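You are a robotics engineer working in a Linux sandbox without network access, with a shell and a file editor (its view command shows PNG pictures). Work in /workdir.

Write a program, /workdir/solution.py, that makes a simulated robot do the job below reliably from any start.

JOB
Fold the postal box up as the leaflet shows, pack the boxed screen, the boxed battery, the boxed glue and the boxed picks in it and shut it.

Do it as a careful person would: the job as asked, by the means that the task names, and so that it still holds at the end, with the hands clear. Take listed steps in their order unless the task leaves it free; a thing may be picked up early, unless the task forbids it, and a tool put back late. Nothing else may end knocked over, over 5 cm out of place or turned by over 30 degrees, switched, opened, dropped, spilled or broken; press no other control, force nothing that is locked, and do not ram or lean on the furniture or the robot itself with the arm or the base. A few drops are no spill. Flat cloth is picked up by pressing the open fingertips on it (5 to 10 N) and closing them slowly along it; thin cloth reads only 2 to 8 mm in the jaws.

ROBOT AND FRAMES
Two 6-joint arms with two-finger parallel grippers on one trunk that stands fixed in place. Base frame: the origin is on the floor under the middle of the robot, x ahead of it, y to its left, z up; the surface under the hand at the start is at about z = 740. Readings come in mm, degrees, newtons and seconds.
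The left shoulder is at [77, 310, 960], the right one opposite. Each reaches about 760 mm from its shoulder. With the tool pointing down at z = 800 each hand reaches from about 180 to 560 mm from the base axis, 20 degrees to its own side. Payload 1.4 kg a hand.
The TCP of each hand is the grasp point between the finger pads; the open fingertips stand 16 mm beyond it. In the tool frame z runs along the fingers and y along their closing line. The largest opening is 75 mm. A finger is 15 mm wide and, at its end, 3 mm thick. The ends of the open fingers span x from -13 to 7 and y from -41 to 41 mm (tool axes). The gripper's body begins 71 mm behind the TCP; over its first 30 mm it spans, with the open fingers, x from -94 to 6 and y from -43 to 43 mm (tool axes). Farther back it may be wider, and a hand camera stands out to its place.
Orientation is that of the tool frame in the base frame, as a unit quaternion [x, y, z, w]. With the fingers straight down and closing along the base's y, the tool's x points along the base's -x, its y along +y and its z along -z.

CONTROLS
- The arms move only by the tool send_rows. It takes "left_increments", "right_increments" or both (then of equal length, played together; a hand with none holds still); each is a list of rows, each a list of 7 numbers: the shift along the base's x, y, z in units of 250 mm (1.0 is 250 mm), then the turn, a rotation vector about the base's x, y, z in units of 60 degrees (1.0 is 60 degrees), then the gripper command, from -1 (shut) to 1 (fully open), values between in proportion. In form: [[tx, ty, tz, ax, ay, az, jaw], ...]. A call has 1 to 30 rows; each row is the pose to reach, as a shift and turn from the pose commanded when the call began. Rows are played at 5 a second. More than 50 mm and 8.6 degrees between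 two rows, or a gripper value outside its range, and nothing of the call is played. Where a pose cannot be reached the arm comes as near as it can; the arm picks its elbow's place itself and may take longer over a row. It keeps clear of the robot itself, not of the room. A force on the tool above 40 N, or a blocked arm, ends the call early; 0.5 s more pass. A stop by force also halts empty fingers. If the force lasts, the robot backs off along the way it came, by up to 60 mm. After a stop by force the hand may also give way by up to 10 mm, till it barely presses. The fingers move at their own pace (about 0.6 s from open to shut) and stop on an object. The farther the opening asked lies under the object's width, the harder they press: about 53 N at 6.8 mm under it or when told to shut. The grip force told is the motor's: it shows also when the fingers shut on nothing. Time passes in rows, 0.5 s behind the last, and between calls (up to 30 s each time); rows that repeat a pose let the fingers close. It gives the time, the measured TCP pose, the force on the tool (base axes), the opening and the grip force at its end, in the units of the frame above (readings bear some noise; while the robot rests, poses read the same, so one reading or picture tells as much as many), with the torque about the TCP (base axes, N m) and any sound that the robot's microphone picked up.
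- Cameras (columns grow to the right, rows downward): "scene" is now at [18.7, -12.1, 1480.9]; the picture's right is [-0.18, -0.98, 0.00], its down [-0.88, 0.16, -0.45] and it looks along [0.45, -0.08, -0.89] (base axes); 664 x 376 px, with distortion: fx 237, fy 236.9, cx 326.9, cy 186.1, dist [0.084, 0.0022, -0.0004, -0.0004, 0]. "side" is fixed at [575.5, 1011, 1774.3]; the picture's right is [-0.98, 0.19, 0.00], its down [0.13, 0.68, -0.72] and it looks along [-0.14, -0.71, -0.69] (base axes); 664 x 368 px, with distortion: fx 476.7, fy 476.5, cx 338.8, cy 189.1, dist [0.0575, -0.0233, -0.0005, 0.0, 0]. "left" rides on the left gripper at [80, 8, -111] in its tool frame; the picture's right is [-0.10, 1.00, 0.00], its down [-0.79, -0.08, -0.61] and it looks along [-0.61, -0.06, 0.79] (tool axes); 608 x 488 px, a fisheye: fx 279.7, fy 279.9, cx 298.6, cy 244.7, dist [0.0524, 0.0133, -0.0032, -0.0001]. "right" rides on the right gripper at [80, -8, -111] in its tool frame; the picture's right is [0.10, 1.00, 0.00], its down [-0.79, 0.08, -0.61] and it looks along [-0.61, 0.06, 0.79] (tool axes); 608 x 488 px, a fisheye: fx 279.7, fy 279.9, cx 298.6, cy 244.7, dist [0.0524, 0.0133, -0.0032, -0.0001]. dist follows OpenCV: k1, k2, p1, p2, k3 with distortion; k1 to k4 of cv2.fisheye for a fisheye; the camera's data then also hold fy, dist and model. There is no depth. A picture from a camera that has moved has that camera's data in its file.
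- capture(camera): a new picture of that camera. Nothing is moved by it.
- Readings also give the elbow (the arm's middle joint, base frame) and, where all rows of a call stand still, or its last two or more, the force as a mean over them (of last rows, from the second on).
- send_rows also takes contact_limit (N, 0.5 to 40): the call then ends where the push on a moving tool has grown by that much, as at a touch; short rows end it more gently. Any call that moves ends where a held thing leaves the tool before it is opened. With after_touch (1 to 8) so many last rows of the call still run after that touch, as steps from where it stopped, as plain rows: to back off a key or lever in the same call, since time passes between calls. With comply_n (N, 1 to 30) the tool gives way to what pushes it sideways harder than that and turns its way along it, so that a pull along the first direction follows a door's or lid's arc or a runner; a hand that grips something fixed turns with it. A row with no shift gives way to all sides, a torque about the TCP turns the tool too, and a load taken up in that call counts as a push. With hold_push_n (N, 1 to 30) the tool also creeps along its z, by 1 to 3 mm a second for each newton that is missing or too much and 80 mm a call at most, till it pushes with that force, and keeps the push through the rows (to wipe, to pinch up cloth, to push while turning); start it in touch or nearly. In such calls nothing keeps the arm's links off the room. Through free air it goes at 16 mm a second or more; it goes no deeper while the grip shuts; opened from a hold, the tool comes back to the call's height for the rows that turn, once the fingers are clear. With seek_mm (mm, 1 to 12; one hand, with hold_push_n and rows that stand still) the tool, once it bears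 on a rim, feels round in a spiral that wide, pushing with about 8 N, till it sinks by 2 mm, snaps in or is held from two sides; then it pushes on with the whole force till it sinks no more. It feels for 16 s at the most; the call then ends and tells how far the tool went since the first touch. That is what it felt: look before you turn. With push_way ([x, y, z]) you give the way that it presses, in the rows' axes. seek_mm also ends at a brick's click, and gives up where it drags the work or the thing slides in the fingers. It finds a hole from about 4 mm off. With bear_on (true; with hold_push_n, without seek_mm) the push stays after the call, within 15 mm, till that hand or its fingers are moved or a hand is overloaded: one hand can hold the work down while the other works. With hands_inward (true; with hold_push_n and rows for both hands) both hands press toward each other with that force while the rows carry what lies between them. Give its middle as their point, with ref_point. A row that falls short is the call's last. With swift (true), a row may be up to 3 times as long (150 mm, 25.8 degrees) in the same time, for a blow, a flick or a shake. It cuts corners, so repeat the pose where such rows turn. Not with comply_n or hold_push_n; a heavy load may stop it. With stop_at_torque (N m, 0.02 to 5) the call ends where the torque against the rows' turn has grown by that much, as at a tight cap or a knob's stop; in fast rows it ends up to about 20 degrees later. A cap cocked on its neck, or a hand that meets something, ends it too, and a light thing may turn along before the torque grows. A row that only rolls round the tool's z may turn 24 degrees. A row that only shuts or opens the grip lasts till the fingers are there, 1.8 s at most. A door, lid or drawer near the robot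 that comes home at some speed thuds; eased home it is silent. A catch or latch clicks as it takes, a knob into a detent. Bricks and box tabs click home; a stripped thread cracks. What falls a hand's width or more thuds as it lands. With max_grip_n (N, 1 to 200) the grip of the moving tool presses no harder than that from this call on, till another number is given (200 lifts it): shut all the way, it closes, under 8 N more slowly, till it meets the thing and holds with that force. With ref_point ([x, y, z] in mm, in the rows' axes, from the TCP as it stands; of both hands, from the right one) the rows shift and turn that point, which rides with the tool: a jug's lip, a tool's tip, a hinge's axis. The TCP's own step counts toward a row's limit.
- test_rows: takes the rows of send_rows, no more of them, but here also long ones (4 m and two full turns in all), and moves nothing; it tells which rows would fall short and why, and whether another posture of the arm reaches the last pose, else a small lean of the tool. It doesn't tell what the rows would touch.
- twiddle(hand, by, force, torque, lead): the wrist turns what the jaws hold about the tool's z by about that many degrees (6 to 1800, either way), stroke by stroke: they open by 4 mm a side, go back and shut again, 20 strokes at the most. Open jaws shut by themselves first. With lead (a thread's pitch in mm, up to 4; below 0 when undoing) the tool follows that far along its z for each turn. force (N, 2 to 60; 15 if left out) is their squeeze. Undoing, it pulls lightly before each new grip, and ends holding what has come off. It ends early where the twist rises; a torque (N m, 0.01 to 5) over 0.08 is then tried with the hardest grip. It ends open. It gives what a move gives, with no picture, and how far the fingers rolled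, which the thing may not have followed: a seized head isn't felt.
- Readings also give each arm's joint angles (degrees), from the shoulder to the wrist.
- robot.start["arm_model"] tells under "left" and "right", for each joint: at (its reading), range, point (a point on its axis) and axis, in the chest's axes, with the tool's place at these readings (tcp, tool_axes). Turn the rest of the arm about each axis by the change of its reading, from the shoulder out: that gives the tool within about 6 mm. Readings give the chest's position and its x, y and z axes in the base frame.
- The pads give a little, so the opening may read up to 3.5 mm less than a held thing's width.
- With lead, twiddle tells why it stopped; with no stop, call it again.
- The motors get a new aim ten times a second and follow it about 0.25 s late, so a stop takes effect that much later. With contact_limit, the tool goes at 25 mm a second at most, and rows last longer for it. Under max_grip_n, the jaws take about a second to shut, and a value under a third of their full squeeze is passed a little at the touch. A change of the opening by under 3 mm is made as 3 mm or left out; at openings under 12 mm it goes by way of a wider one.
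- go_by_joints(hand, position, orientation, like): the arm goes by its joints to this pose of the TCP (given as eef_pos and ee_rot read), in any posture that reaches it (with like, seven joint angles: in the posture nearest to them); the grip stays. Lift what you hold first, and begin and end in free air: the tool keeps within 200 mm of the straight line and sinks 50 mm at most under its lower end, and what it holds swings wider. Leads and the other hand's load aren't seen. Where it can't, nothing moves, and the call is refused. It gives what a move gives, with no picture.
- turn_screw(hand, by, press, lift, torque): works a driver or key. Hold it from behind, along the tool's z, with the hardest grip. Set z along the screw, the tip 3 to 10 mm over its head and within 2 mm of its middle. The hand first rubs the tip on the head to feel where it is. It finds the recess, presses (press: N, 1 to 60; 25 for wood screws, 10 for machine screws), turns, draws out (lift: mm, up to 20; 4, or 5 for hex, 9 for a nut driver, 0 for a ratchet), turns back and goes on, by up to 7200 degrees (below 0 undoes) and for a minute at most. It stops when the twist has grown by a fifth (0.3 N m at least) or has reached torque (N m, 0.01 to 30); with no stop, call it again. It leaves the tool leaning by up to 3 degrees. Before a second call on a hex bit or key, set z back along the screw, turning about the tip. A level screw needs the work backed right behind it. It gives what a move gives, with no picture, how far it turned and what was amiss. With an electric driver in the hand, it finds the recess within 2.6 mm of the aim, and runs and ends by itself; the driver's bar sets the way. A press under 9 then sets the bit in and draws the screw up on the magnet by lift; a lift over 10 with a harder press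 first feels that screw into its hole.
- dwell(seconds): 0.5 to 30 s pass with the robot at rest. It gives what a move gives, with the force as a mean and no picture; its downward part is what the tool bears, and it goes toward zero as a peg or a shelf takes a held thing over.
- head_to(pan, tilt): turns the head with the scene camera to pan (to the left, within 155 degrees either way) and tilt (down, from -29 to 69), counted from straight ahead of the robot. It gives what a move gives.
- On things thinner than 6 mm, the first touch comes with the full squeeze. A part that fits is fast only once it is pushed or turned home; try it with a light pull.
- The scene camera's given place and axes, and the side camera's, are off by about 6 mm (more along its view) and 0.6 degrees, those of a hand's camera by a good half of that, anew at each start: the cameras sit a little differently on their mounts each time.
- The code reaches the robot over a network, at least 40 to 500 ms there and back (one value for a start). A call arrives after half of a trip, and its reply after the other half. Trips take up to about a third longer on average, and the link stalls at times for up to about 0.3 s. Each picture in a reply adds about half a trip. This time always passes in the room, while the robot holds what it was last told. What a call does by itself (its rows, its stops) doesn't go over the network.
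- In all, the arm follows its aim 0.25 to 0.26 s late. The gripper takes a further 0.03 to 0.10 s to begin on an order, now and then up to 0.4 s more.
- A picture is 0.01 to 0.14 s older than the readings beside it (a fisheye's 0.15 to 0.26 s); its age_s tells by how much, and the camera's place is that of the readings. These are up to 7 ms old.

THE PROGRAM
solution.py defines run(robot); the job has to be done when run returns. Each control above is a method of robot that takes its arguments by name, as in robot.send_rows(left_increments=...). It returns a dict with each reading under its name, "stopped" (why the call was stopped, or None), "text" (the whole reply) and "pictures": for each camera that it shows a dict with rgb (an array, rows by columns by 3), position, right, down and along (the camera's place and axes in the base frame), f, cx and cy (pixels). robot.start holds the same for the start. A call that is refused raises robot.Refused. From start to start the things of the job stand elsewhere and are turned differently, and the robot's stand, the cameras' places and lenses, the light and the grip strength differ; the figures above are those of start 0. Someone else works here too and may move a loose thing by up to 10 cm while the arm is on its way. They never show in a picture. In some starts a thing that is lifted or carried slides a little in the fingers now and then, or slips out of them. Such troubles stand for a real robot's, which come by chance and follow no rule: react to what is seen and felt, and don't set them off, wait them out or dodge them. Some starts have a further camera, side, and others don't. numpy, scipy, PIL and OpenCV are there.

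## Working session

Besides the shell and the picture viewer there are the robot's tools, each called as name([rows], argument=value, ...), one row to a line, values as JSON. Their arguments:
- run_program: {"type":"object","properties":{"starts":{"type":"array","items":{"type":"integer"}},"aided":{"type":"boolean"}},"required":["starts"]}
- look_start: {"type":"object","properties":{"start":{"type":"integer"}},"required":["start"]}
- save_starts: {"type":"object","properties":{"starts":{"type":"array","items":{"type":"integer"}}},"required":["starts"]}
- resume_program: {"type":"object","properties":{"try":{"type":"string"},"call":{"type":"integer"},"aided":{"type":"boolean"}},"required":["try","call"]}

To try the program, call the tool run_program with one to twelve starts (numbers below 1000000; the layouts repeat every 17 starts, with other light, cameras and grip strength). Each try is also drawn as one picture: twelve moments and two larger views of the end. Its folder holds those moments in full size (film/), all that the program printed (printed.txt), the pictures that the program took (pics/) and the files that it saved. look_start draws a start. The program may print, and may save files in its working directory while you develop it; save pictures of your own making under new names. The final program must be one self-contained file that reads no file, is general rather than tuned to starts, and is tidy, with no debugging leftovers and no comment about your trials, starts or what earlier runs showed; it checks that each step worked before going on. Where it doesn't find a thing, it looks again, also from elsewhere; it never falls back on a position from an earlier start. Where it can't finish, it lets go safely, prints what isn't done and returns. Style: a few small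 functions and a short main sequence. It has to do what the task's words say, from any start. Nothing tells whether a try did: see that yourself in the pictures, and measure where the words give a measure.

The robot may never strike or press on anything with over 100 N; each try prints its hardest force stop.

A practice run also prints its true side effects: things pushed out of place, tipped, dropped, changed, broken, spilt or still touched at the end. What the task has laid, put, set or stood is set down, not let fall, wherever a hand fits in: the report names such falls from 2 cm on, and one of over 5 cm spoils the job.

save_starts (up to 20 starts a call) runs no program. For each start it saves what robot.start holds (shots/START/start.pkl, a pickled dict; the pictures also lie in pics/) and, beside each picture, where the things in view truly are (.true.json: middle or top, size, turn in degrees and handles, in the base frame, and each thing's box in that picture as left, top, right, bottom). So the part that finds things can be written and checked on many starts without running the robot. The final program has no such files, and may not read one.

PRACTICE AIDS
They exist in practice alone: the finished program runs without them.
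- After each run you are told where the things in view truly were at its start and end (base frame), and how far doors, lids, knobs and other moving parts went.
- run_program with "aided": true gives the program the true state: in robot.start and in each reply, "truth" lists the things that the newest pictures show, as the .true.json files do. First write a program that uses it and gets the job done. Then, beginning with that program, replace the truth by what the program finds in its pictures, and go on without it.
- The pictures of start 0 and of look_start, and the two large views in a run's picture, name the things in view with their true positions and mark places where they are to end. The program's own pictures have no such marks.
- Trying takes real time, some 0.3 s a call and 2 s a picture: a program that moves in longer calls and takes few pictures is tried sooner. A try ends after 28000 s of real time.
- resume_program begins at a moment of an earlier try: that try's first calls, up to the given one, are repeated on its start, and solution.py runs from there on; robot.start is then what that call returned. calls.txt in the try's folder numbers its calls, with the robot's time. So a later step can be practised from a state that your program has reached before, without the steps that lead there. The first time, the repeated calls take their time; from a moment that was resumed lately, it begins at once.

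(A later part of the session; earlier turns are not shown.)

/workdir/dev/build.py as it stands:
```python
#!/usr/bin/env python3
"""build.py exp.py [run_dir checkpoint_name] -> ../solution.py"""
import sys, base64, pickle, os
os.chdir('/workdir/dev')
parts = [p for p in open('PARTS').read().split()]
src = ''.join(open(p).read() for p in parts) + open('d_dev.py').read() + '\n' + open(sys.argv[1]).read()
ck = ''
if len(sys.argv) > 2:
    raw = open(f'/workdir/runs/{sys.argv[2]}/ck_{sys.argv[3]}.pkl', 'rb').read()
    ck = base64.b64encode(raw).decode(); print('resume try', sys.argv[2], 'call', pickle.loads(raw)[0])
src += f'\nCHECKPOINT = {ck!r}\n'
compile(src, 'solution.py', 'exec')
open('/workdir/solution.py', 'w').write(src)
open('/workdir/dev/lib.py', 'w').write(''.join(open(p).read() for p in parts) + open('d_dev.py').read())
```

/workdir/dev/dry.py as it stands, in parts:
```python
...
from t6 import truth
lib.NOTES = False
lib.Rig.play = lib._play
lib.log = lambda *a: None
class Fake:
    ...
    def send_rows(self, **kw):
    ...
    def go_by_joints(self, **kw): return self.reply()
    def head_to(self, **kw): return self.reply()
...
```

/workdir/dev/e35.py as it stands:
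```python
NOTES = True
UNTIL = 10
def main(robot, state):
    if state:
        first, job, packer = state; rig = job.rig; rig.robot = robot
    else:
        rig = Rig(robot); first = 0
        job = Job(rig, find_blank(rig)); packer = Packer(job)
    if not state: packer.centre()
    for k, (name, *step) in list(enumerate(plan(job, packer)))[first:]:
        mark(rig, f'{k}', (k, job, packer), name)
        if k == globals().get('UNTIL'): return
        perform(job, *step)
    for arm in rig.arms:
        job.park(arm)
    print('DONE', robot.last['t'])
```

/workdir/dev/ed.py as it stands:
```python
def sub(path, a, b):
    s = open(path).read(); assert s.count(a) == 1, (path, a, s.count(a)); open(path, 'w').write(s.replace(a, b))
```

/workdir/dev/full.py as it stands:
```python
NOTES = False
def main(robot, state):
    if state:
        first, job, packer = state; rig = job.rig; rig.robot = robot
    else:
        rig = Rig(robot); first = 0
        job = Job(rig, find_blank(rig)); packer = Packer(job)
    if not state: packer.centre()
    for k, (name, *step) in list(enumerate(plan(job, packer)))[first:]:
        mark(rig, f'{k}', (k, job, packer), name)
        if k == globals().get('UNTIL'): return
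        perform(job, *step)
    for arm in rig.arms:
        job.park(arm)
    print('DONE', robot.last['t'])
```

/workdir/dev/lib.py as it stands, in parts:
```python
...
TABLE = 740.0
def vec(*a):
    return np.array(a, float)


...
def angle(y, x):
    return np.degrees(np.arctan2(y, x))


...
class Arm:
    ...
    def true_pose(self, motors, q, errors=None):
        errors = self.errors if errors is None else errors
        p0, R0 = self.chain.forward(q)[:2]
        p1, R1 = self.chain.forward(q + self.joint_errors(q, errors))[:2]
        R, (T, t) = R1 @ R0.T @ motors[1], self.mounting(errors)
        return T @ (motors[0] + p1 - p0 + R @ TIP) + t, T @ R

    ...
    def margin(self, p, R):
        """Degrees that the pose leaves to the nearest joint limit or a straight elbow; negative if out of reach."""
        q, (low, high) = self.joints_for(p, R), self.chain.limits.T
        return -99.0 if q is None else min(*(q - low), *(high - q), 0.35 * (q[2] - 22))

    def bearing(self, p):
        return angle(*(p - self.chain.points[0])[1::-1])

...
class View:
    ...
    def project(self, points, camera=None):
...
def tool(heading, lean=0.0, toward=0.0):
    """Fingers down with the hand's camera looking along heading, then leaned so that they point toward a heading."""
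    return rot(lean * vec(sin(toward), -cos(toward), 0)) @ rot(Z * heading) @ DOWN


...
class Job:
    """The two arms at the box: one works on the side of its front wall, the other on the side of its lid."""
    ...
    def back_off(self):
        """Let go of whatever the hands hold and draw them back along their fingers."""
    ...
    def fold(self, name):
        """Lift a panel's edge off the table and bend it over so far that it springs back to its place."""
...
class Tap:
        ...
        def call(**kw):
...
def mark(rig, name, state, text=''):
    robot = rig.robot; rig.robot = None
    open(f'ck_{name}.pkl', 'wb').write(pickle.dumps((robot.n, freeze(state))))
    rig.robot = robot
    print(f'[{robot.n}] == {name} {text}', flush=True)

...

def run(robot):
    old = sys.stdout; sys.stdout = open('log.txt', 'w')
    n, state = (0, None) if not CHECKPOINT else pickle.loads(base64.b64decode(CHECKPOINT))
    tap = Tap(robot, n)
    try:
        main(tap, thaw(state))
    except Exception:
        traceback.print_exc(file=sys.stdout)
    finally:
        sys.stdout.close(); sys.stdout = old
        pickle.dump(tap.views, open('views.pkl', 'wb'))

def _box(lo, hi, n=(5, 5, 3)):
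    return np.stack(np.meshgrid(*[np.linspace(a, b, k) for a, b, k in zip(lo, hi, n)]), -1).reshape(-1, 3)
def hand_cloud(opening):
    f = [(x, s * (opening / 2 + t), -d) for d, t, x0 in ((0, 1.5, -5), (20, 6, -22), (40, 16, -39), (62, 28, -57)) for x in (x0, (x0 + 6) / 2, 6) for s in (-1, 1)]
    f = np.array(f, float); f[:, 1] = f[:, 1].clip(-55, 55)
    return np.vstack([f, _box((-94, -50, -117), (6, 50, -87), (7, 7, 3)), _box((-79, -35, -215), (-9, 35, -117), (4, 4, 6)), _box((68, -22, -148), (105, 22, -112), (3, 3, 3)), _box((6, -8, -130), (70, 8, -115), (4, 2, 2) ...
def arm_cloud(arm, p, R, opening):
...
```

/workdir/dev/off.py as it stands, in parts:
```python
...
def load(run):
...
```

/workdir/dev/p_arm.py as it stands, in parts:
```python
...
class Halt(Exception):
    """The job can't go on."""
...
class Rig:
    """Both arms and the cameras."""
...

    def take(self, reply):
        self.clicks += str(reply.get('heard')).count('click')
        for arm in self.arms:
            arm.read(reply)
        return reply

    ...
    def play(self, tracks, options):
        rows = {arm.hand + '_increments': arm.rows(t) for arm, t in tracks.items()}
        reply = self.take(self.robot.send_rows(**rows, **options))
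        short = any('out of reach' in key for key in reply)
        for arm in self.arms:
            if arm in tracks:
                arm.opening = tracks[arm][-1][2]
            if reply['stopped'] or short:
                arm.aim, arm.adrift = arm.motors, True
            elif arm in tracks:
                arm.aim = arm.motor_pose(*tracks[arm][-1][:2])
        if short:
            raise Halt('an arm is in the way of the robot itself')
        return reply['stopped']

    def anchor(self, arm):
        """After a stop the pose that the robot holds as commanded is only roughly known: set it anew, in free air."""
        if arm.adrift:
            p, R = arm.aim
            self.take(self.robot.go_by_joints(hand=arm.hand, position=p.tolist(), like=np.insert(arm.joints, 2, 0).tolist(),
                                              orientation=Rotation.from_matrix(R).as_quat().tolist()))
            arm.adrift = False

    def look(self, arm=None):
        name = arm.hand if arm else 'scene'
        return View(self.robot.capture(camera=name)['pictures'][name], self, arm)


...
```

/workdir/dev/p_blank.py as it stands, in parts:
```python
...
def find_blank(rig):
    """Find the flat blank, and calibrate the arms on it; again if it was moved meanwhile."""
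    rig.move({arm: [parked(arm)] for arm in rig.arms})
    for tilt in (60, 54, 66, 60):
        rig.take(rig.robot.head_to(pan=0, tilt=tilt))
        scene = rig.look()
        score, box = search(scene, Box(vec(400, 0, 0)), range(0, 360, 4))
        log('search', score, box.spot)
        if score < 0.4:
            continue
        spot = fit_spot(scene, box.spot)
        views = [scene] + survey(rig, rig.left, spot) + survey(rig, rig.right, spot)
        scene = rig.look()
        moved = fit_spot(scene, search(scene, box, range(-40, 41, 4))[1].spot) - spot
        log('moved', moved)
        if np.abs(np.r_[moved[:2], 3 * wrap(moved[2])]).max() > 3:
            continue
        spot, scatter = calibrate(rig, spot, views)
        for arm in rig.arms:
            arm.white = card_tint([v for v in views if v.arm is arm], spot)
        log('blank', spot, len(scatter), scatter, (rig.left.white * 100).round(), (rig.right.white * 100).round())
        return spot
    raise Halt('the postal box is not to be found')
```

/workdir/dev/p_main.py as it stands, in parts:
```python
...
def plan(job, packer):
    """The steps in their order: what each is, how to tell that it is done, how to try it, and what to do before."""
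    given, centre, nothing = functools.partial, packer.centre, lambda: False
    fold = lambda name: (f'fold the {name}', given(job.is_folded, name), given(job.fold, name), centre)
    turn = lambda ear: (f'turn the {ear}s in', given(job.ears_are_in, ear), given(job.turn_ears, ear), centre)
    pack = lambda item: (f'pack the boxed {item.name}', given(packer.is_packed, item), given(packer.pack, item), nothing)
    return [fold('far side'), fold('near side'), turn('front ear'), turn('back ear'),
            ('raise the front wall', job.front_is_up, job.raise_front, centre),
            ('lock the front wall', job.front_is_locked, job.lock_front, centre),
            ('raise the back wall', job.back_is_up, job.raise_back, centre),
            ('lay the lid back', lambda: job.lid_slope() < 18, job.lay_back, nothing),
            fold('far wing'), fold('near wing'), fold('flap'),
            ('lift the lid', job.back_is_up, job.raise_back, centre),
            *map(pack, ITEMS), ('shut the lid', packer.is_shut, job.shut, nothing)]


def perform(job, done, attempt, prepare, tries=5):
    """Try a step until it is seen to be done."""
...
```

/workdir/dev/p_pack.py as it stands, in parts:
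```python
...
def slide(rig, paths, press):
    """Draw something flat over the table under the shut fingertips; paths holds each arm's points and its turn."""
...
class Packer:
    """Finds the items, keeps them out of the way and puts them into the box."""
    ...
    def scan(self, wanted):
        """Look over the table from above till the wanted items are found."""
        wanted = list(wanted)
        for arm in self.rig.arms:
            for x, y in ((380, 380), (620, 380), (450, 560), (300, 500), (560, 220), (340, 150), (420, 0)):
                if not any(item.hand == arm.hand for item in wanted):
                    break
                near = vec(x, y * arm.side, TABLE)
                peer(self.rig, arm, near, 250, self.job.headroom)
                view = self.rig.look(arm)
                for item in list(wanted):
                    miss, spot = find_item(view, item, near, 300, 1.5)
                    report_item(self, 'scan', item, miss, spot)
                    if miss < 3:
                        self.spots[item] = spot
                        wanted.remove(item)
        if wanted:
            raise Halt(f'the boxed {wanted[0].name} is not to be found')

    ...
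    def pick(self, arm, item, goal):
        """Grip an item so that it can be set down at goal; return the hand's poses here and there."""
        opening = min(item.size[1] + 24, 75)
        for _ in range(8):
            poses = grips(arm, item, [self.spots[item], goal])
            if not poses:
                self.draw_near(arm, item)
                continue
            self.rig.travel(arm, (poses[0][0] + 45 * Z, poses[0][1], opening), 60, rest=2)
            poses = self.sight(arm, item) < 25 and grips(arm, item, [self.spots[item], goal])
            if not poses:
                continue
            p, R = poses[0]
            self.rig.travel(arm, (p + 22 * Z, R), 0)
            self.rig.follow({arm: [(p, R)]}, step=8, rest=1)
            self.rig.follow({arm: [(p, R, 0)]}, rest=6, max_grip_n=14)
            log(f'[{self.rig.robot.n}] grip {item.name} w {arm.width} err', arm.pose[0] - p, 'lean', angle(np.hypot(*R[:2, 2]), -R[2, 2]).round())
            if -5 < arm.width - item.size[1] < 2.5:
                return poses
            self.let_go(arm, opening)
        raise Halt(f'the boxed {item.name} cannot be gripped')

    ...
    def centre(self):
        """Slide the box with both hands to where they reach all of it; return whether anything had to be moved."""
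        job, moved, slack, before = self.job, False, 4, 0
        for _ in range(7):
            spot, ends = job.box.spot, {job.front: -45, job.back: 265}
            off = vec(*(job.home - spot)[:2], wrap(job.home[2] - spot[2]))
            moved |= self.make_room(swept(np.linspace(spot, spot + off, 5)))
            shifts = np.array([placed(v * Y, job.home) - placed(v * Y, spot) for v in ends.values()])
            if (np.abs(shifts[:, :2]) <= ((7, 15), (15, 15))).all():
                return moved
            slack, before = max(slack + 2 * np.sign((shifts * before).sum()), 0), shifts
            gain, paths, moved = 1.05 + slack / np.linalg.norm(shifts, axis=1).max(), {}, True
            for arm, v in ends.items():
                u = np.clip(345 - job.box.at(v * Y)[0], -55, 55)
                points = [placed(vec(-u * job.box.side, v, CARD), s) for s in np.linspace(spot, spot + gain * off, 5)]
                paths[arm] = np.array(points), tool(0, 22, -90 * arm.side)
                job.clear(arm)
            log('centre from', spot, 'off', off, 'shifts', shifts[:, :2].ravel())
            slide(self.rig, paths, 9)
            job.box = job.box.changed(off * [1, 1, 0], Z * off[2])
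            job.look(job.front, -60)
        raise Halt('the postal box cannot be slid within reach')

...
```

```bash
cd /workdir/dev && cat > t11.py <<'E'
from ed import sub
sub('p_pack.py', "slide(self.rig, paths, 9)", "slide(self.rig, paths, 12)")
sub('p_pack.py', "job, moved, slack, before = self.job, False, 4, 0\n        for _ in range(7):", "job, moved, slack, before = self.job, False, 5, 0\n        for k in range(9):")
sub('p_pack.py', "<= ((7, 15), (15, 15))).all()", "- k // 2 <= ((7, 15), (15, 15))).all()")
E
./py t11.py; python3 build.py full.py; cat > t12.py <<'E'
from off import *
import sys, json, glob
rig, V = load('064_start25')
v0 = [v for v in V if v.n == 42][0]; arm = rig.left
hand = cv2.dilate((cv2.morphologyEx((v0.rgb.max(2) < 75).astype(np.uint8), cv2.MORPH_OPEN, np.ones((5,5))) * (np.arange(488)[:,None] > 200) * (abs(np.arange(608) - 305) < 185)).astype(np.uint8), np.ones((9,9)))
yy, xx = np.mgrid[:488, :608]
ok = ((hand == 0) & (np.hypot(xx - 300, yy - 245) < 300) & (yy > 3) & (xx > 3) & (xx < 604) & (yy < 440)).astype(np.uint8)
p0, R0 = arm.true_pose(v0.motors, v0.joints); rel = R0.T @ (v0.place - p0), R0.T @ v0.axes
x, y = np.arange(100, 900, 5.), np.arange(-200, 800, 5.)
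G = np.stack(np.broadcast_arrays(x[:, None], y, 755.), -1)
def cover(px, py, distance):
    p = vec(px, py, TABLE); heading = arm.bearing(p)
    poses = [(p - R @ vec(30, 0, distance), R) for R in (tool(heading, lean, heading) for lean in range(0, 61, 4))]
    P, R = max(poses, key=lambda pose: min(arm.margin(*pose), 12))
    cam = P + R @ rel[0], R @ rel[1]
    uv = v0.project(G, cam).astype(np.float32)
    m = cv2.remap(ok, uv[..., 0], uv[..., 1], cv2.INTER_NEAREST) * (np.abs(G - p)[..., :2].max(2) < 300) * (np.linalg.norm(G - cam[0], axis=2) < 520)
    print((px, py), 'lean', angle(np.hypot(*R[:2, 2]), -R[2, 2]).round(), 'tip', P, 'margin', round(arm.margin(P, R)))
    return cv2.erode(m.astype(np.uint8), cv2.getStructuringElement(cv2.MORPH_ELLIPSE, (27, 27)))
L = eval(sys.argv[1]); C = [cover(*l, 250) for l in L]
for i in range(len(x) - 1, 0, -5):
    if 220 < x[i] < 720: print(f'{x[i]:.0f}', ''.join(next((str(k) for k, c in enumerate(C) if c[i, j]), '.') + ' ' for j in range(len(y) - 1, 0, -5) if 0 <= y[j] < 700), '|', ''.join(str(sum(c[i, j] for c in C)) + ' ' for j in range(len(y) - 1, 0, -5) if 0 <= y[j] < 700))
E
./py t12.py "[(380, 380), (620, 380), (450, 560), (300, 500), (560, 220), (340, 150), (420, 0)]"; ./py t12.py "[(380, 380), (620, 380), (260, 300), (450, 560), (260, 480), (560, 220), (280, 130), (420, 0)]"
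```

```text
(380, 380) lean 8.0 tip [375.1 378.8 991.7] margin 13
(620, 380) lean 28.0 tip [530.  367.2 974.8] margin 16
(450, 560) lean 16.0 tip [416.7 537.8 988.6] margin 13
(300, 500) lean 8.0 tip [296.1 496.7 991.7] margin 14
(560, 220) lean 20.0 tip [503.4 229.1 985.2] margin 13
(340, 150) lean 8.0 tip [335.5 152.4 991.7] margin 13
(420, 0) lean 16.0 tip [389.2  25.7 988.6] margin 12
695 . . . . . . 1 1 1 1 1 1 1 1 1 1 1 1 1 1 1 1 4 . . . . .  | 0 0 0 0 0 0 1 1 1 1 1 1 1 2 2 2 2 2 2 2 2 2 1 0 0 0 0 0 
670 . . . . . 1 1 1 1 1 1 1 1 1 1 1 1 1 1 1 1 1 4 4 4 . . .  | 0 0 0 0 0 1 1 1 1 1 1 2 2 2 2 2 2 2 2 2 2 2 1 1 1 0 0 0 
645 . . . . 1 1 1 1 1 1 1 1 1 1 1 1 1 1 1 1 1 1 4 4 4 4 4 .  | 0 0 0 0 1 1 1 1 2 2 2 2 2 2 2 2 2 2 2 2 2 2 1 1 1 1 1 0 
620 . . . . 1 1 1 1 1 1 1 1 1 1 1 1 1 1 1 1 1 1 4 4 4 4 4 4  | 0 0 0 0 2 2 2 2 2 2 3 3 3 3 2 2 2 2 2 2 3 3 2 2 2 2 2 1 
595 . . 2 2 1 1 1 1 1 1 1 1 1 1 1 1 1 1 1 1 1 1 4 4 4 4 4 4  | 0 0 1 1 2 2 2 2 2 2 3 3 3 3 3 2 2 2 2 3 3 3 2 2 2 2 2 2 
570 . 2 2 2 1 1 1 1 1 1 0 0 0 0 1 1 1 1 1 1 1 1 4 4 4 4 4 4  | 0 1 1 1 2 2 2 2 2 2 4 4 4 4 3 2 2 2 2 3 3 3 2 2 2 2 2 2 
545 . 2 2 2 1 1 1 1 1 1 0 0 0 0 2 4 4 4 1 0 1 4 4 4 4 4 4 4  | 0 1 1 1 2 2 2 2 2 2 4 3 3 3 2 1 2 2 3 3 3 2 2 2 2 2 2 2 
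520 2 2 2 2 2 2 2 2 2 2 0 0 0 0 0 0 0 0 0 0 0 0 4 4 4 4 4 4  | 1 1 1 1 1 1 1 1 1 1 2 3 3 3 4 3 3 3 3 2 3 3 2 2 2 3 2 2 
495 2 2 2 2 2 2 2 2 2 2 0 0 0 0 0 0 0 0 0 0 0 0 4 4 4 4 4 4  | 1 1 1 1 1 1 1 1 1 1 3 3 3 4 4 3 2 2 2 3 2 3 2 2 3 3 3 3 
470 2 2 2 2 0 0 2 2 2 0 0 0 0 0 0 0 0 0 0 0 0 0 4 4 4 4 4 4  | 1 1 1 1 3 3 1 1 1 3 3 3 3 4 3 3 3 3 2 2 2 2 3 3 3 3 3 3 
445 2 2 2 2 0 0 0 0 0 0 0 0 0 0 0 0 0 0 0 0 0 0 5 5 5 4 4 4  | 1 1 2 2 3 3 3 3 3 3 3 2 2 3 3 3 3 3 2 2 2 2 1 1 2 3 3 2 
420 2 2 2 2 0 0 0 0 0 0 0 0 0 0 0 0 0 0 0 0 0 0 5 5 5 5 5 5  | 1 1 1 2 3 3 3 3 3 2 2 2 2 3 3 3 3 3 2 2 2 2 1 1 1 2 2 2 
395 2 2 2 2 0 0 0 0 0 0 0 0 0 0 0 0 0 0 0 0 0 0 5 5 5 5 5 5  | 1 1 1 2 3 3 3 2 2 2 2 2 2 3 3 3 3 3 2 2 2 2 1 1 1 1 2 2 
370 2 2 2 2 0 0 0 0 0 0 0 0 0 0 0 0 0 0 0 0 0 0 5 5 5 5 5 5  | 1 1 1 2 3 2 2 2 2 2 2 2 2 2 2 3 3 2 2 2 2 2 1 1 1 1 1 2 
345 2 2 2 2 0 0 0 0 0 0 0 0 0 0 0 0 0 0 0 0 0 0 5 5 5 5 5 5  | 1 1 1 2 2 2 2 2 2 2 2 2 2 2 2 2 2 2 2 2 2 2 1 1 1 1 1 1 
320 2 2 3 3 0 0 0 0 0 0 0 0 0 3 . . . . . 5 5 5 5 5 5 5 5 5  | 1 1 1 1 2 2 2 2 2 2 2 2 2 1 0 0 0 0 0 1 1 1 1 1 1 1 1 1 
295 2 3 3 3 0 0 0 0 0 3 3 3 . . . . . . . . . 5 5 5 5 5 5 5  | 2 1 1 1 2 2 2 2 2 1 1 1 0 0 0 0 0 0 0 0 0 1 1 1 1 1 1 1 
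270 3 3 3 3 3 0 3 3 3 3 3 . . . . . . . . . . . 5 5 5 5 5 5  | 1 1 1 1 1 2 1 1 1 1 1 0 0 0 0 0 0 0 0 0 0 0 1 1 1 1 1 1 
245 3 3 3 3 3 3 3 3 3 . . . . . . . . . . . . . . . 5 5 5 5  | 1 1 1 1 1 1 1 1 1 0 0 0 0 0 0 0 0 0 0 0 0 0 0 0 1 1 1 1 
(380, 380) lean 8.0 tip [375.1 378.8 991.7] margin 13
(620, 380) lean 28.0 tip [530.  367.2 974.8] margin 16
(260, 300) lean 8.0 tip [254.9 300.  991.7] margin 13
(450, 560) lean 16.0 tip [416.7 537.8 988.6] margin 13
(260, 480) lean 8.0 tip [256.2 476.6 991.7] margin 14
(560, 220) lean 20.0 tip [503.4 229.1 985.2] margin 13
(280, 130) lean 8.0 tip [276.  133.1 991.7] margin 14
(420, 0) lean 16.0 tip [389.2  25.7 988.6] margin 12
695 . . . . . . 1 1 1 1 1 1 1 1 1 1 1 1 1 1 1 1 5 . . . . .  | 0 0 0 0 0 0 1 1 1 1 1 1 1 2 2 2 2 2 2 2 2 2 1 0 0 0 0 0 
670 . . . . . 1 1 1 1 1 1 1 1 1 1 1 1 1 1 1 1 1 5 5 5 . . .  | 0 0 0 0 0 1 1 1 1 1 1 2 2 2 2 2 2 2 2 2 2 2 1 1 1 0 0 0 
645 . . . . 1 1 1 1 1 1 1 1 1 1 1 1 1 1 1 1 1 1 5 5 5 5 5 .  | 0 0 0 0 1 1 1 1 2 2 2 2 2 2 2 2 2 2 2 2 2 2 1 1 1 1 1 0 
620 . . . . 1 1 1 1 1 1 1 1 1 1 1 1 1 1 1 1 1 1 5 5 5 5 5 5  | 0 0 0 0 2 2 2 2 2 2 3 3 3 3 2 2 2 2 2 2 3 3 2 2 2 2 2 1 
595 . . 3 3 1 1 1 1 1 1 1 1 1 1 1 1 1 1 1 1 1 1 5 5 5 5 5 5  | 0 0 1 1 2 2 2 2 2 2 3 3 3 3 3 2 2 2 2 3 3 3 2 2 2 2 2 2 
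570 . 3 3 3 1 1 1 1 1 1 0 0 0 0 1 1 1 1 1 1 1 1 5 5 5 5 5 5  | 0 1 1 1 2 2 2 2 2 2 4 4 4 4 3 2 2 2 2 3 3 3 2 2 2 2 2 2 
545 . 3 3 3 1 1 1 1 1 1 0 0 0 0 3 5 5 5 1 0 1 5 5 5 5 5 5 5  | 0 1 1 1 2 2 2 2 2 2 4 3 3 3 2 1 1 1 2 3 3 2 2 2 2 2 2 2 
520 3 3 3 3 3 3 3 3 3 3 0 0 0 0 0 0 0 0 0 0 0 0 5 5 5 5 5 5  | 1 1 1 1 1 1 1 1 1 1 2 2 2 2 3 2 2 2 2 2 3 3 2 2 2 2 2 2 
495 3 3 3 3 3 3 3 3 3 3 0 0 0 0 0 0 0 0 0 0 0 0 5 5 5 5 5 5  | 1 1 1 1 1 1 1 1 1 1 2 2 2 2 2 1 2 2 2 3 3 3 2 2 2 2 2 2 
470 3 3 3 3 0 0 3 3 3 0 0 0 0 0 0 0 0 0 0 0 0 0 5 5 5 5 5 5  | 1 1 1 1 2 2 1 1 1 2 2 3 3 3 3 3 2 2 2 2 2 1 2 2 2 2 2 2 
445 3 3 3 3 0 0 0 0 0 0 0 0 0 0 0 0 0 0 0 0 0 0 . . 7 5 5 5  | 1 1 1 1 2 2 2 2 2 2 3 2 2 2 3 4 4 4 3 2 2 2 0 0 1 2 2 3 
420 3 3 3 3 0 0 0 0 0 0 0 0 0 0 0 0 0 0 0 0 0 0 6 . . 7 6 6  | 1 1 1 1 3 3 3 2 2 2 2 2 2 2 3 4 4 4 3 2 2 2 1 0 0 1 2 2 
395 3 3 3 3 0 0 0 0 0 0 0 0 0 0 0 0 0 0 0 0 0 0 6 6 6 6 6 6  | 1 1 1 2 3 3 3 2 3 3 2 2 2 2 4 4 4 4 3 3 2 2 1 1 1 1 2 2 
370 3 3 3 3 0 0 0 0 0 0 0 0 0 0 0 0 0 0 0 0 0 0 2 2 2 6 6 6  | 1 1 1 1 3 2 2 3 3 3 3 3 3 3 3 4 4 4 3 3 3 3 2 2 2 1 1 2 
345 3 3 3 3 0 0 0 0 0 0 0 0 0 0 0 0 0 0 0 0 0 0 2 2 2 2 6 6  | 1 1 1 1 2 2 2 3 3 3 3 3 3 3 3 3 4 4 3 3 3 3 2 2 2 2 1 1 
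320 3 3 . . 0 0 0 0 0 0 0 0 0 2 2 2 2 2 2 2 2 2 2 2 2 2 6 6  | 1 1 0 0 2 2 2 3 3 3 3 3 3 2 2 2 2 3 2 2 2 2 2 2 2 2 1 1 
295 3 . . . 0 0 0 0 0 2 2 2 2 2 2 2 2 2 2 2 2 2 2 2 2 2 6 6  | 1 0 0 0 2 2 2 3 3 2 2 2 2 2 2 2 1 1 1 2 2 2 2 2 2 2 1 1 
270 . . . 4 4 0 4 2 2 2 2 2 2 2 2 2 2 2 2 2 2 2 2 2 2 2 6 6  | 0 0 0 1 1 2 1 2 2 2 2 2 2 2 1 1 1 1 1 1 2 2 2 2 2 2 1 1 
245 4 4 4 4 4 4 4 2 2 2 2 2 2 2 2 2 2 2 2 2 2 2 2 2 2 2 6 6  | 1 1 1 1 1 1 1 2 2 2 2 2 1 1 1 1 1 1 1 1 1 2 2 2 2 2 1 1 
```

```bash
cd /workdir/dev && cat > t11.py <<'E'
from ed import sub
sub('p_pack.py', "((380, 380), (620, 380), (450, 560),", "((380, 380), (620, 380), (260, 300), (450, 560),")
sub('p_pack.py', "if -5 < arm.width - item.size[1] < 2.5:", "if -7 < arm.width - item.size[1] < 2.5:")
sub('p_arm.py', '''    def take(self, reply):
        self.clicks''', '''    def call(self, control, **arguments):
        try:
            return getattr(self.robot, control)(**arguments)
        except self.robot.Refused as refusal:
            raise Halt(refusal) from None

    def take(self, reply):
        self.clicks''')
sub('p_arm.py', "self.robot.send_rows(**rows, **options)", "self.call('send_rows', **rows, **options)")
sub('p_arm.py', '''self.robot.go_by_joints(hand=arm.hand, position=p.tolist(), like=np.insert(arm.joints, 2, 0).tolist(),
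                                              orientation''', '''self.call('go_by_joints', hand=arm.hand, position=p.tolist(), like=np.insert(arm.joints, 2, 0).tolist(),
                                orientation''')
sub('p_arm.py', "self.robot.capture(camera=name)", "self.call('capture', camera=name)")
sub('p_blank.py', "rig.robot.head_to(pan=0, tilt=tilt)", "rig.call('head_to', pan=0, tilt=tilt)")
sub('p_main.py', "    return [fold('far side'),", "    return [('slide the box within reach', lambda: not centre(), nothing, nothing),\n            fold('far side'),")
open('p_main.py', 'a').write('''

def run(robot):
    rig = Rig(robot)
    try:
        job = Job(rig, find_blank(rig))
    except Halt as trouble:
        print(f'Nothing is done: {trouble}.')
        return
    steps = plan(job, Packer(job))
    try:
        while steps:
            perform(job, *steps[0][1:])
            del steps[0]
    except Exception as trouble:
        print(f'Stopped: {trouble}. Not done:', '; '.join(name for name, *_ in steps))
    job.back_off()
''')
body = '''def main(robot, state):
    if state:
        first, job, packer = state; rig = job.rig; rig.robot = robot
    else:
        rig = Rig(robot); first = -1
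        job = Job(rig, find_blank(rig)); packer = Packer(job)
    for k, (name, *step) in list(enumerate(plan(job, packer), -1))[first + 1:]:
        mark(rig, f'{k}' if k >= 0 else '99', (k, job, packer), name)
        if k == globals().get('UNTIL'): return
        perform(job, *step)
    job.back_off()
    print('DONE', robot.last['t'])
'''
open('full.py', 'w').write('NOTES = False\n' + body); open('e35.py', 'w').write('NOTES = True\n' + body)
E
./py t11.py; python3 build.py full.py; cat dry.py | head -60; time python3 dry.py 0 2>&1 | tail -30
```

```text
"""Kinematic dry run: the arms follow their rows exactly; nothing is seen."""
from off import *
import lib, sys
from scipy.spatial import cKDTree
from t6 import truth
lib.NOTES = False
lib.Rig.play = lib._play
lib.log = lambda *a: None
class Fake:
    Refused = RuntimeError
    def __init__(self, s):
        self.start = pickle.load(open(f'/workdir/shots/{s}/start.pkl', 'rb')); self.n = 0; self.t = 0
        self.chains = {h: Chain(self.start, h) for h in HANDS}
        self.state = {h: [np.array(self.start[h + '_eef_pos']), Rotation.from_quat(self.start[h + '_ee_rot']).as_matrix(), 75.] for h in HANDS}
        self.rec = []; self.stage = ''; self.width = None; self.truth = None
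    def reply(self):
        r = {'stopped': None, 't': self.t, 'heard': 'click click'}
        for h, (p, R, w) in self.state.items():
            q = self.chains[h].inverse(p, R)
            r.update({h + '_eef_pos': p, h + '_ee_rot': Rotation.from_matrix(R).as_quat(), h + '_joint angles': np.insert(q, 2, 0), h + '_contact_force': np.zeros(3), h + '_width': w, h + '_finger_force': 0})
        self.last = r; self.n += 1; self.t += 0.9
        return r
    def send_rows(self, **kw):
        base = {h: list(s) for h, s in self.state.items()}
        rows = {h: kw[h + '_increments'] for h in HANDS if h + '_increments' in kw}
        n = len(next(iter(rows.values()))); assert n <= 30
        for k in range(n):
            for h in rows:
                r = np.array(rows[h][k]); p, R = base[h][0] + r[:3] * 250, rot(r[3:6] * 60) @ base[h][1]
                d, a = np.linalg.norm(p - self.state[h][0]), np.linalg.norm(rotvec(R @ self.state[h][1].T))
                assert d <= 50 and a <= 8.6, (self.stage, d, a)
                w = (r[6] + 1) * 37.5
                if w < 1 and base[h][2] > 1 and kw.get('max_grip_n') in (14, 10): w = self.width or base[h][2] - 6
                self.state[h] = [p, R, w]
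            self.t += 0.2
            self.rec.append((self.stage, tuple(rows), {h: tuple(s) for h, s in self.state.items()}, sys._getframe(1)))
            self.rec[-1] = self.rec[-1][:3] + (where(),)
        return self.reply()
    def go_by_joints(self, **kw): return self.reply()
    def head_to(self, **kw): return self.reply()
    def dwell(self, seconds): self.t += seconds; return self.reply()
def where():
    f = sys._getframe(2); names = []
    while f:
        if f.f_code.co_name not in ('play', 'move', 'follow', 'go', 'travel', 'together', '<lambda>', '<module>', 'attempt'): names.append(f'{f.f_code.co_name}:{f.f_lineno}')
        f = f.f_back
    return names[0]
def audit(robot, rig, box, leaflet=590, every=2):
    out = {}
    for stage, moving, st, src in robot.rec[::every]:
        o = out.setdefault(stage, dict(joint=(99, ''), q3=(999, ''), hands=(999, ''), plat=(999, ''), leaf=(999, ''), low=[]))
        cl = {}
        for a in rig.arms:
            p, R, w = st[a.hand]; cl[a.hand], m = arm_cloud(a, p, R, w)
            if a.hand in moving:
                c = cl[a.hand]; q = a.chain.inverse(p, R)
                tp, tR = a.true_pose((p, R), q); tc = hand_cloud(w) @ tR.T + tp
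                d = np.maximum(c - [150, 999, 855], [0, -999, 770] - c).clip(0)
                inside = (tc[:, 1] > -220) & (tc[:, 1] < 350)
                leaf = ((leaflet + (tc[:, 2] - TABLE) * np.tan(np.radians(27)) - tc[:, 0]) * cos(27))[inside].min(initial=999)
0 1 321 986 ('FAIL', 'turn the front ears in', '', []) ('FAIL', 'turn the back ears in', '', []) scr>415,-10 bat>441,55 glu>325,23 pic>368,58
1 1 345 1043 pic>331,-435 scr>366,360 ('FAIL', 'turn the front ears in', '', []) ('FAIL', 'turn the back ears in', '', []) scr>415,-10 DRAW bat [548. 351.] bat>441,55 glu>325,23 pic>368,58
2 1 337 1017 pic>331,-435 glu>350,-510 ('FAIL', 'turn the front ears in', '', []) ('FAIL', 'turn the back ears in', '', []) scr>415,-10 bat>441,55 glu>325,23 pic>368,58
3 1 338 1019 pic>331,-435 bat>341,360 ('FAIL', 'turn the front ears in', '', []) ('FAIL', 'turn the back ears in', '', []) scr>415,-10 bat>441,55 glu>325,23 pic>368,58
4 -1 338 1028 glu>350,-345 pic>331,-420 ('FAIL', 'turn the front ears in', '', []) ('FAIL', 'turn the back ears in', '', []) scr>415,10 bat>441,-55 glu>325,-23 pic>368,-58
5 1 337 1026 pic>331,-435 ('FAIL', 'turn the front ears in', '', []) ('FAIL', 'turn the back ears in', '', []) scr>415,-10 DRAW bat [539. 402.] bat>441,55 glu>325,23 pic>368,58
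6 -1 336 1023 scr>366,450 ('FAIL', 'turn the front ears in', '', []) ('FAIL', 'turn the back ears in', '', []) scr>415,10 DRAW bat [539. 402.] bat>441,-55 glu>325,-23 pic>368,-58
7 -1 338 1026 scr>366,450 glu>350,-345 ('FAIL', 'turn the front ears in', '', []) ('FAIL', 'turn the back ears in', '', []) scr>415,10 bat>441,-55 glu>325,-23 pic>368,-58
8 1 345 1039 scr>366,360 glu>350,-435 ('FAIL', 'turn the front ears in', '', []) ('FAIL', 'turn the back ears in', '', []) scr>415,-10 DRAW bat [550. 300.] bat>441,55 glu>325,23 pic>368,58
9 -1 351 1064 glu>350,-345 pic>331,-420 ('FAIL', 'turn the front ears in', '', []) ('FAIL', 'turn the back ears in', '', []) DRAW scr [526. 451.] scr>415,10 DRAW bat [544. 377.] bat>441,-55 glu>325,-23 pic>368,-58
10 1 354 1065 glu>350,-435 scr>366,360 pic>331,-510 ('FAIL', 'turn the front ears in', '', []) ('FAIL', 'turn the back ears in', '', []) scr>415,-10 DRAW bat [544. 377.] bat>441,55 glu>325,23 pic>368,58
11 -1 347 1045 scr>366,450 pic>331,-495 bat>491,450 ('FAIL', 'turn the front ears in', '', []) ('FAIL', 'turn the back ears in', '', []) scr>415,10 bat>441,-55 glu>325,-23 pic>368,-58
12 -1 347 1050 pic>331,-360 scr>366,450 bat>491,450 ('FAIL', 'turn the front ears in', '', []) ('FAIL', 'turn the back ears in', '', []) scr>415,10 bat>441,-55 glu>325,-23 pic>368,-58
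13 -1 329 1005 scr>366,450 ('FAIL', 'turn the front ears in', '', []) ('FAIL', 'turn the back ears in', '', []) scr>415,10 bat>441,-55 glu>325,-23 pic>368,-58
14 -1 331 1014 scr>366,450 ('FAIL', 'turn the front ears in', '', []) ('FAIL', 'turn the back ears in', '', []) scr>415,10 bat>441,-55 glu>325,-23 pic>368,-58
15 -1 329 1005 pic>331,-360 ('FAIL', 'turn the front ears in', '', []) ('FAIL', 'turn the back ears in', '', []) scr>415,10 bat>441,-55 glu>325,-23 pic>368,-58
16 -1 345 1044 glu>350,-345 scr>366,450 ('FAIL', 'turn the front ears in', '', []) ('FAIL', 'turn the back ears in', '', []) scr>415,10 DRAW bat [534. 427.] bat>441,-55 glu>325,-23 pic>368,-58
real	1m44.779s
user	3m16.645s
sys	0m0.363s
```

```bash
cd /workdir/dev && sed -i "s/                self.state\[h\] = \[p, R, w\]/                if w < 1 and kw.get('max_grip_n') == 15: w = 2.5\n&/" dry.py
```

```text
(no output)
```

run_program(starts=[17,20,21,23,25,26,27,28,29,32,33,24], aided=true)

```text
start 17: the program ran to its end; ended at 985 s after 338 calls; force stops 2, the hardest at 46 N; side effects: none; picture: runs/069_start17/film.png
truly, at the start (base frame, mm): postal box middle [357.0, -19.0, 741.0], turned 159.0 degrees; boxed screen middle [412.0, 383.0, 749.0], turned 175.0 degrees; postal box inside top [356.0, -21.0, 743.0], turned 159.0 degrees; boxed battery middle [551.0, 289.0, 749.0], turned 83.0 degrees; boxed glue middle [295.0, -407.0, 750.0], turned -146.0 degrees; boxed picks middle [566.0, -443.0, 748.0], turned -77.0 degrees; postal box back wall middle [320.0, -118.0, 741.0], turned to -0.0 degrees (shut 90.0, open 0.0); postal box left back ear middle [437.0, -162.0, 741.0], turned to 0.0 degrees (shut 90.0, open 0.0); postal box lid middle [284.0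, -212.0, 741.0], turned to -0.0 degrees (shut 90.0, open 0.0); postal box left lid wing middle [391.0, -256.0, 741.0], turned to 0.0 degrees (shut 90.0, open 0.0); postal box right front ear middle [277.0, 126.0, 741.0], turned to -0.0 degrees (shut 90.0, open 0.0); postal box left side middle [475.0, -64.0, 741.0], turned to 0.0 degrees (shut 90.0, open 0.0); postal box wall top middle [404.0, 105.0, 741.0], turned to -0.0 degrees (shut 90.0, open 0.0); postal box front wall middle [394.0, 80.0, 741.0], turned to -0.0 degrees (shut 90.0, open 0.0); postal box inner wall middle [413.0, 131.0, 741.0], turned to -0.0 degrees (shut 90.0, open 0.0); postal box lid flap middle [250.0, -302.0, 741.0], turned to 0.0 degrees (shut 90.0, open 0.0)
truly, at the end (base frame, mm): postal box middle [397.0, 32.0, 741.0], turned 180.0 degrees; boxed screen middle [412.0, 383.0, 749.0], turned 175.0 degrees; postal box inside top [397.0, 30.0, 743.0], turned 180.0 degrees; boxed battery middle [551.0, 289.0, 749.0], turned 83.0 degrees; boxed glue middle [295.0, -407.0, 750.0], turned -146.0 degrees; boxed picks middle [566.0, -443.0, 748.0], turned -77.0 degrees; postal box lid flap middle [396.0, -267.0, 770.0], turned to 22.0 degrees (shut 90.0, open 0.0); postal box wall top middle [397.0, 110.0, 789.0], turned to 94.7 degrees (shut 90.0, open 0.0); postal box lid middle [396.0, -174.0, 752.0], turned to 4.8 degrees (shut 90.0, open 0.0); postal box inner wall middle [397.0, 106.0, 765.0], turned to 84.4 degrees (shut 90.0, open 0.0); postal box right side middle [295.0, 32.0, 766.0], turned to 89.8 degrees (shut 90.0, open 0.0); postal box front wall middle [397.0, 113.0, 766.0], turned to 89.4 degrees (shut 90.0, open 0.0); postal box right front ear middle [325.0, 110.0, 766.0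], turned to 89.6 degrees (shut 90.0, open 0.0); postal box right back ear middle [322.0, -48.0, 766.0], turned to 85.8 degrees (shut 90.0, open 0.0); postal box right lid wing middle [281.0, -177.0, 752.0], turned to 0.1 degrees (shut 90.0, open 0.0); postal box left side middle [498.0, 31.0, 766.0], turned to 89.8 degrees (shut 90.0, open 0.0)
truly, parts that move: postal box back wall turns from 90 (shut) to 0 (open) degrees: -0 at the start, -1 to 25.9 on the way, 1.8 at the end; postal box left back ear turns from 90 (shut) to 0 (open) degrees: 0 at the start, -78.3 to 148.9 on the way, 80.8 at the end; postal box lid turns from 90 (shut) to 0 (open) degrees: -0 at the start, -0 to 19.3 on the way, 4.8 at the end; postal box left lid wing turns from 90 (shut) to 0 (open) degrees: 0 at the start, 0 to 0.1 on the way, 0.1 at the end; postal box right front ear turns from 90 (shut) to 0 (open) degrees: -0 at the start, -76.7 to 161.9 on the way, 89.6 at the end; postal box left side turns from 90 (shut) to 0 (open) degrees: 0 at the start, 0 to 161 on the way, 89.8 at the end; postal box wall top turns from 90 (shut) to 0 (open) degrees: -0 at the start, -0 to 98.4 on the way, 94.7 at the end; postal box front wall turns from 90 (shut) to 0 (open) degrees: -0 at the start, -0.6 to 90.5 on the way, 89.4 at the end

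start 20: the program ran to its end; ended at 1247 s after 477 calls; force stops 5, the hardest at 43 N; side effects: none; picture: runs/069_start20/film.png
truly, at the start (base frame, mm): postal box middle [392.0, 3.0, 741.0], turned -178.0 degrees; boxed screen middle [368.0, 476.0, 749.0], turned -108.0 degrees; postal box inside top [392.0, 1.0, 743.0], turned -178.0 degrees; boxed battery middle [463.0, 255.0, 749.0], turned -101.0 degrees; boxed glue middle [468.0, -470.0, 750.0], turned 94.0 degrees; boxed picks middle [319.0, -384.0, 748.0], turned 47.0 degrees; postal box right lid wing middle [283.0, -210.0, 741.0], turned to 0.0 degrees (shut 90.0, open 0.0); postal box lid middle [399.0, -203.0, 741.0], turned to 0.0 degrees (shut 90.0, open 0.0); postal box back wall middle [395.0, -103.0, 741.0], turned to -0.0 degrees (shut 90.0, open 0.0); postal box right back ear middle [270.0, -106.0, 741.0], turned to 0.0 degrees (shut 90.0, open 0.0); postal box lid flap middle [402.0, -299.0, 741.0], turned to 0.0 degrees (shut 90.0, open 0.0); postal box left lid wing middle [514.0, -202.0, 741.0], turned to 0.0 degrees (shut 90.0, open 0.0); postal box left back ear middle [521.0, -98.0, 741.0], turned to 0.0 degrees (shut 90.0, open 0.0); postal box right side middle [266.0, -1.0, 741.0], turned to 0.0 degrees (shut 90.0, open 0.0); postal box left side middle [517.0, 7.0, 741.0], turned to 0.0 degrees (shut 90.0, open 0.0); postal box front wall middle [388.0, 109.0, 741.0], turned to -0.0 degrees (shut 90.0, open 0.0)
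truly, at the end (base frame, mm): postal box middle [402.0, 23.0, 741.0], turned 178.0 degrees; boxed screen middle [368.0, 476.0, 749.0], turned -108.0 degrees; postal box inside top [402.0, 22.0, 743.0], turned 178.0 degrees; boxed battery middle [351.0, 355.0, 749.0], turned -92.0 degrees; boxed glue middle [468.0, -470.0, 750.0], turned 94.0 degrees; boxed picks middle [324.0, -436.0, 748.0], turned 88.0 degrees; postal box lid flap middle [393.0, -272.0, 761.0], turned to 48.3 degrees (shut 90.0, open 0.0); postal box wall top middle [404.0, 102.0, 789.0], turned to 94.0 degrees (shut 90.0, open 0.0); postal box lid middle [396.0, -183.0, 744.0], turned to -0.3 degrees (shut 90.0, open 0.0); postal box right lid wing middle [297.0, -183.0, 763.0], turned to 85.9 degrees (shut 90.0, open 0.0); postal box inner wall middle [404.0, 98.0, 765.0], turned to 85.2 degrees (shut 90.0, open 0.0); postal box right side middle [300.0, 26.0, 766.0], turned to 90.1 degrees (shut 90.0, open 0.0); postal box front wall middle [404.0, 105.0, 766.0], turned to 89.4 degrees (shut 90.0, open 0.0); postal box left lid wing middle [494.0, -188.0, 763.0], turned to 86.1 degrees (shut 90.0, open 0.0); postal box right back ear middle [325.0, -55.0, 765.0], turned to 85.1 degrees (shut 90.0, open 0.0); postal box right front ear middle [332.0, 104.0, 765.0], turned to 89.6 degrees (shut 90.0, open 0.0)
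truly, parts that move: postal box right lid wing turns from 90 (shut) to 0 (open) degrees: 0 at the start, 0 to 163.7 on the way, 85.9 at the end; postal box lid turns from 90 (shut) to 0 (open) degrees: 0 at the start, -1.4 to 13.3 on the way, -0.3 at the end; postal box back wall turns from 90 (shut) to 0 (open) degrees: -0 at the start, -0 to 90.5 on the way, 1.4 at the end; postal box right back ear turns from 90 (shut) to 0 (open) degrees: 0 at the start, -78.9 to 161.7 on the way, 85.1 at the end; postal box lid flap turns from 90 (shut) to 0 (open) degrees: 0 at the start, 0 to 95.9 on the way, 48.3 at the end; postal box left lid wing turns from 90 (shut) to 0 (open) degrees: 0 at the start, 0 to 162.5 on the way, 86.1 at the end; postal box left back ear turns from 90 (shut) to 0 (open) degrees: 0 at the start, -50.6 to 153.4 on the way, 83.5 at the end; postal box right side turns from 90 (shut) to 0 (open) degrees: 0 at the start, 0 to 161.4 on the way, 90.1 at the end

start 21: the program ran to its end; ended at 1421 s after 558 calls; force stops 1, the hardest at 42 N; side effects: none; picture: runs/069_start21/film.png
truly, at the start (base frame, mm): postal box middle [442.0, 70.0, 741.0], turned 1.0 degrees; boxed screen middle [383.0, 589.0, 749.0], turned -129.0 degrees; postal box inside top [442.0, 72.0, 743.0], turned 1.0 degrees; boxed battery middle [559.0, 423.0, 749.0], turned 71.0 degrees; boxed glue middle [348.0, -207.0, 750.0], turned 172.0 degrees; boxed picks middle [528.0, -240.0, 748.0], turned -135.0 degrees; postal box left lid wing middle [322.0, 277.0, 741.0], turned to 0.0 degrees (shut 90.0, open 0.0); postal box left back ear middle [314.0, 172.0, 741.0], turned to 0.0 degrees (shut 90.0, open 0.0); postal box lid middle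 [438.0, 276.0, 741.0], turned to 0.0 degrees (shut 90.0, open 0.0); postal box back wall middle [440.0, 176.0, 741.0], turned to -0.0 degrees (shut 90.0, open 0.0); postal box left side middle [317.0, 67.0, 741.0], turned to 0.0 degrees (shut 90.0, open 0.0); postal box lid flap middle [435.0, 372.0, 741.0], turned to 0.0 degrees (shut 90.0, open 0.0); postal box right lid wing middle [553.0, 282.0, 741.0], turned to 0.0 degrees (shut 90.0, open 0.0); postal box right back ear middle [565.0, 178.0, 741.0], turned to 0.0 degrees (shut 90.0, open 0.0); postal box left front ear middle [319.0, -40.0, 741.0], turned to -0.0 degrees (shut 90.0, open 0.0); postal box right side middle [568.0, 73.0, 741.0], turned to 0.0 degrees (shut 90.0, open 0.0)
truly, at the end (base frame, mm): postal box middle [398.0, -120.0, 741.0], turned 10.0 degrees; boxed screen middle [411.0, -76.0, 752.0], turned 100.0 degrees; postal box inside top [398.0, -119.0, 743.0], turned 10.0 degrees; boxed battery middle [447.0, -133.0, 752.0], turned 100.0 degrees; boxed glue middle [327.0, -123.0, 753.0], turned -170.0 degrees; boxed picks middle [379.0, -148.0, 751.0], turned 9.0 degrees; postal box left front ear middle [340.0, -210.0, 766.0], turned to 89.6 degrees (shut 90.0, open 0.0); postal box wall top middle [411.0, -198.0, 789.0], turned to 93.8 degrees (shut 90.0, open 0.0); postal box front wall middle [412.0, -201.0, 766.0], turned to 89.4 degrees (shut 90.0, open 0.0); postal box inner wall middle [411.0, -194.0, 765.0], turned to 85.3 degrees (shut 90.0, open 0.0); postal box left side middle [298.0, -138.0, 766.0], turned to 89.7 degrees (shut 90.0, open 0.0); postal box right front ear middle [483.0, -186.0, 766.0], turned to 89.6 degrees (shut 90.0, open 0.0); postal box lid flap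 middle [370.0, 43.0, 934.0], turned to 49.9 degrees (shut 90.0, open 0.0)
truly, parts that move: postal box left lid wing turns from 90 (shut) to 0 (open) degrees: 0 at the start, 0 to 160.6 on the way, 80.5 at the end; postal box left back ear turns from 90 (shut) to 0 (open) degrees: 0 at the start, -78.9 to 162.3 on the way, 86.3 at the end; postal box lid turns from 90 (shut) to 0 (open) degrees: 0 at the start, 0 to 41.6 on the way, 20.9 at the end; postal box back wall turns from 90 (shut) to 0 (open) degrees: -0 at the start, -0.6 to 90.7 on the way, 46 at the end; postal box left side turns from 90 (shut) to 0 (open) degrees: 0 at the start, 0 to 161.6 on the way, 89.7 at the end; postal box lid flap turns from 90 (shut) to 0 (open) degrees: 0 at the start, 0 to 99.3 on the way, 49.9 at the end; postal box right lid wing turns from 90 (shut) to 0 (open) degrees: 0 at the start, 0 to 160.3 on the way, 84.3 at the end; postal box right back ear turns from 90 (shut) to 0 (open) degrees: 0 at the start, -70 to 153.6 on the way, 86.4 at the end

start 23: the program ran to its end; ended at 1222 s after 450 calls; force stops 0; side effects: none; picture: runs/069_start23/film.png
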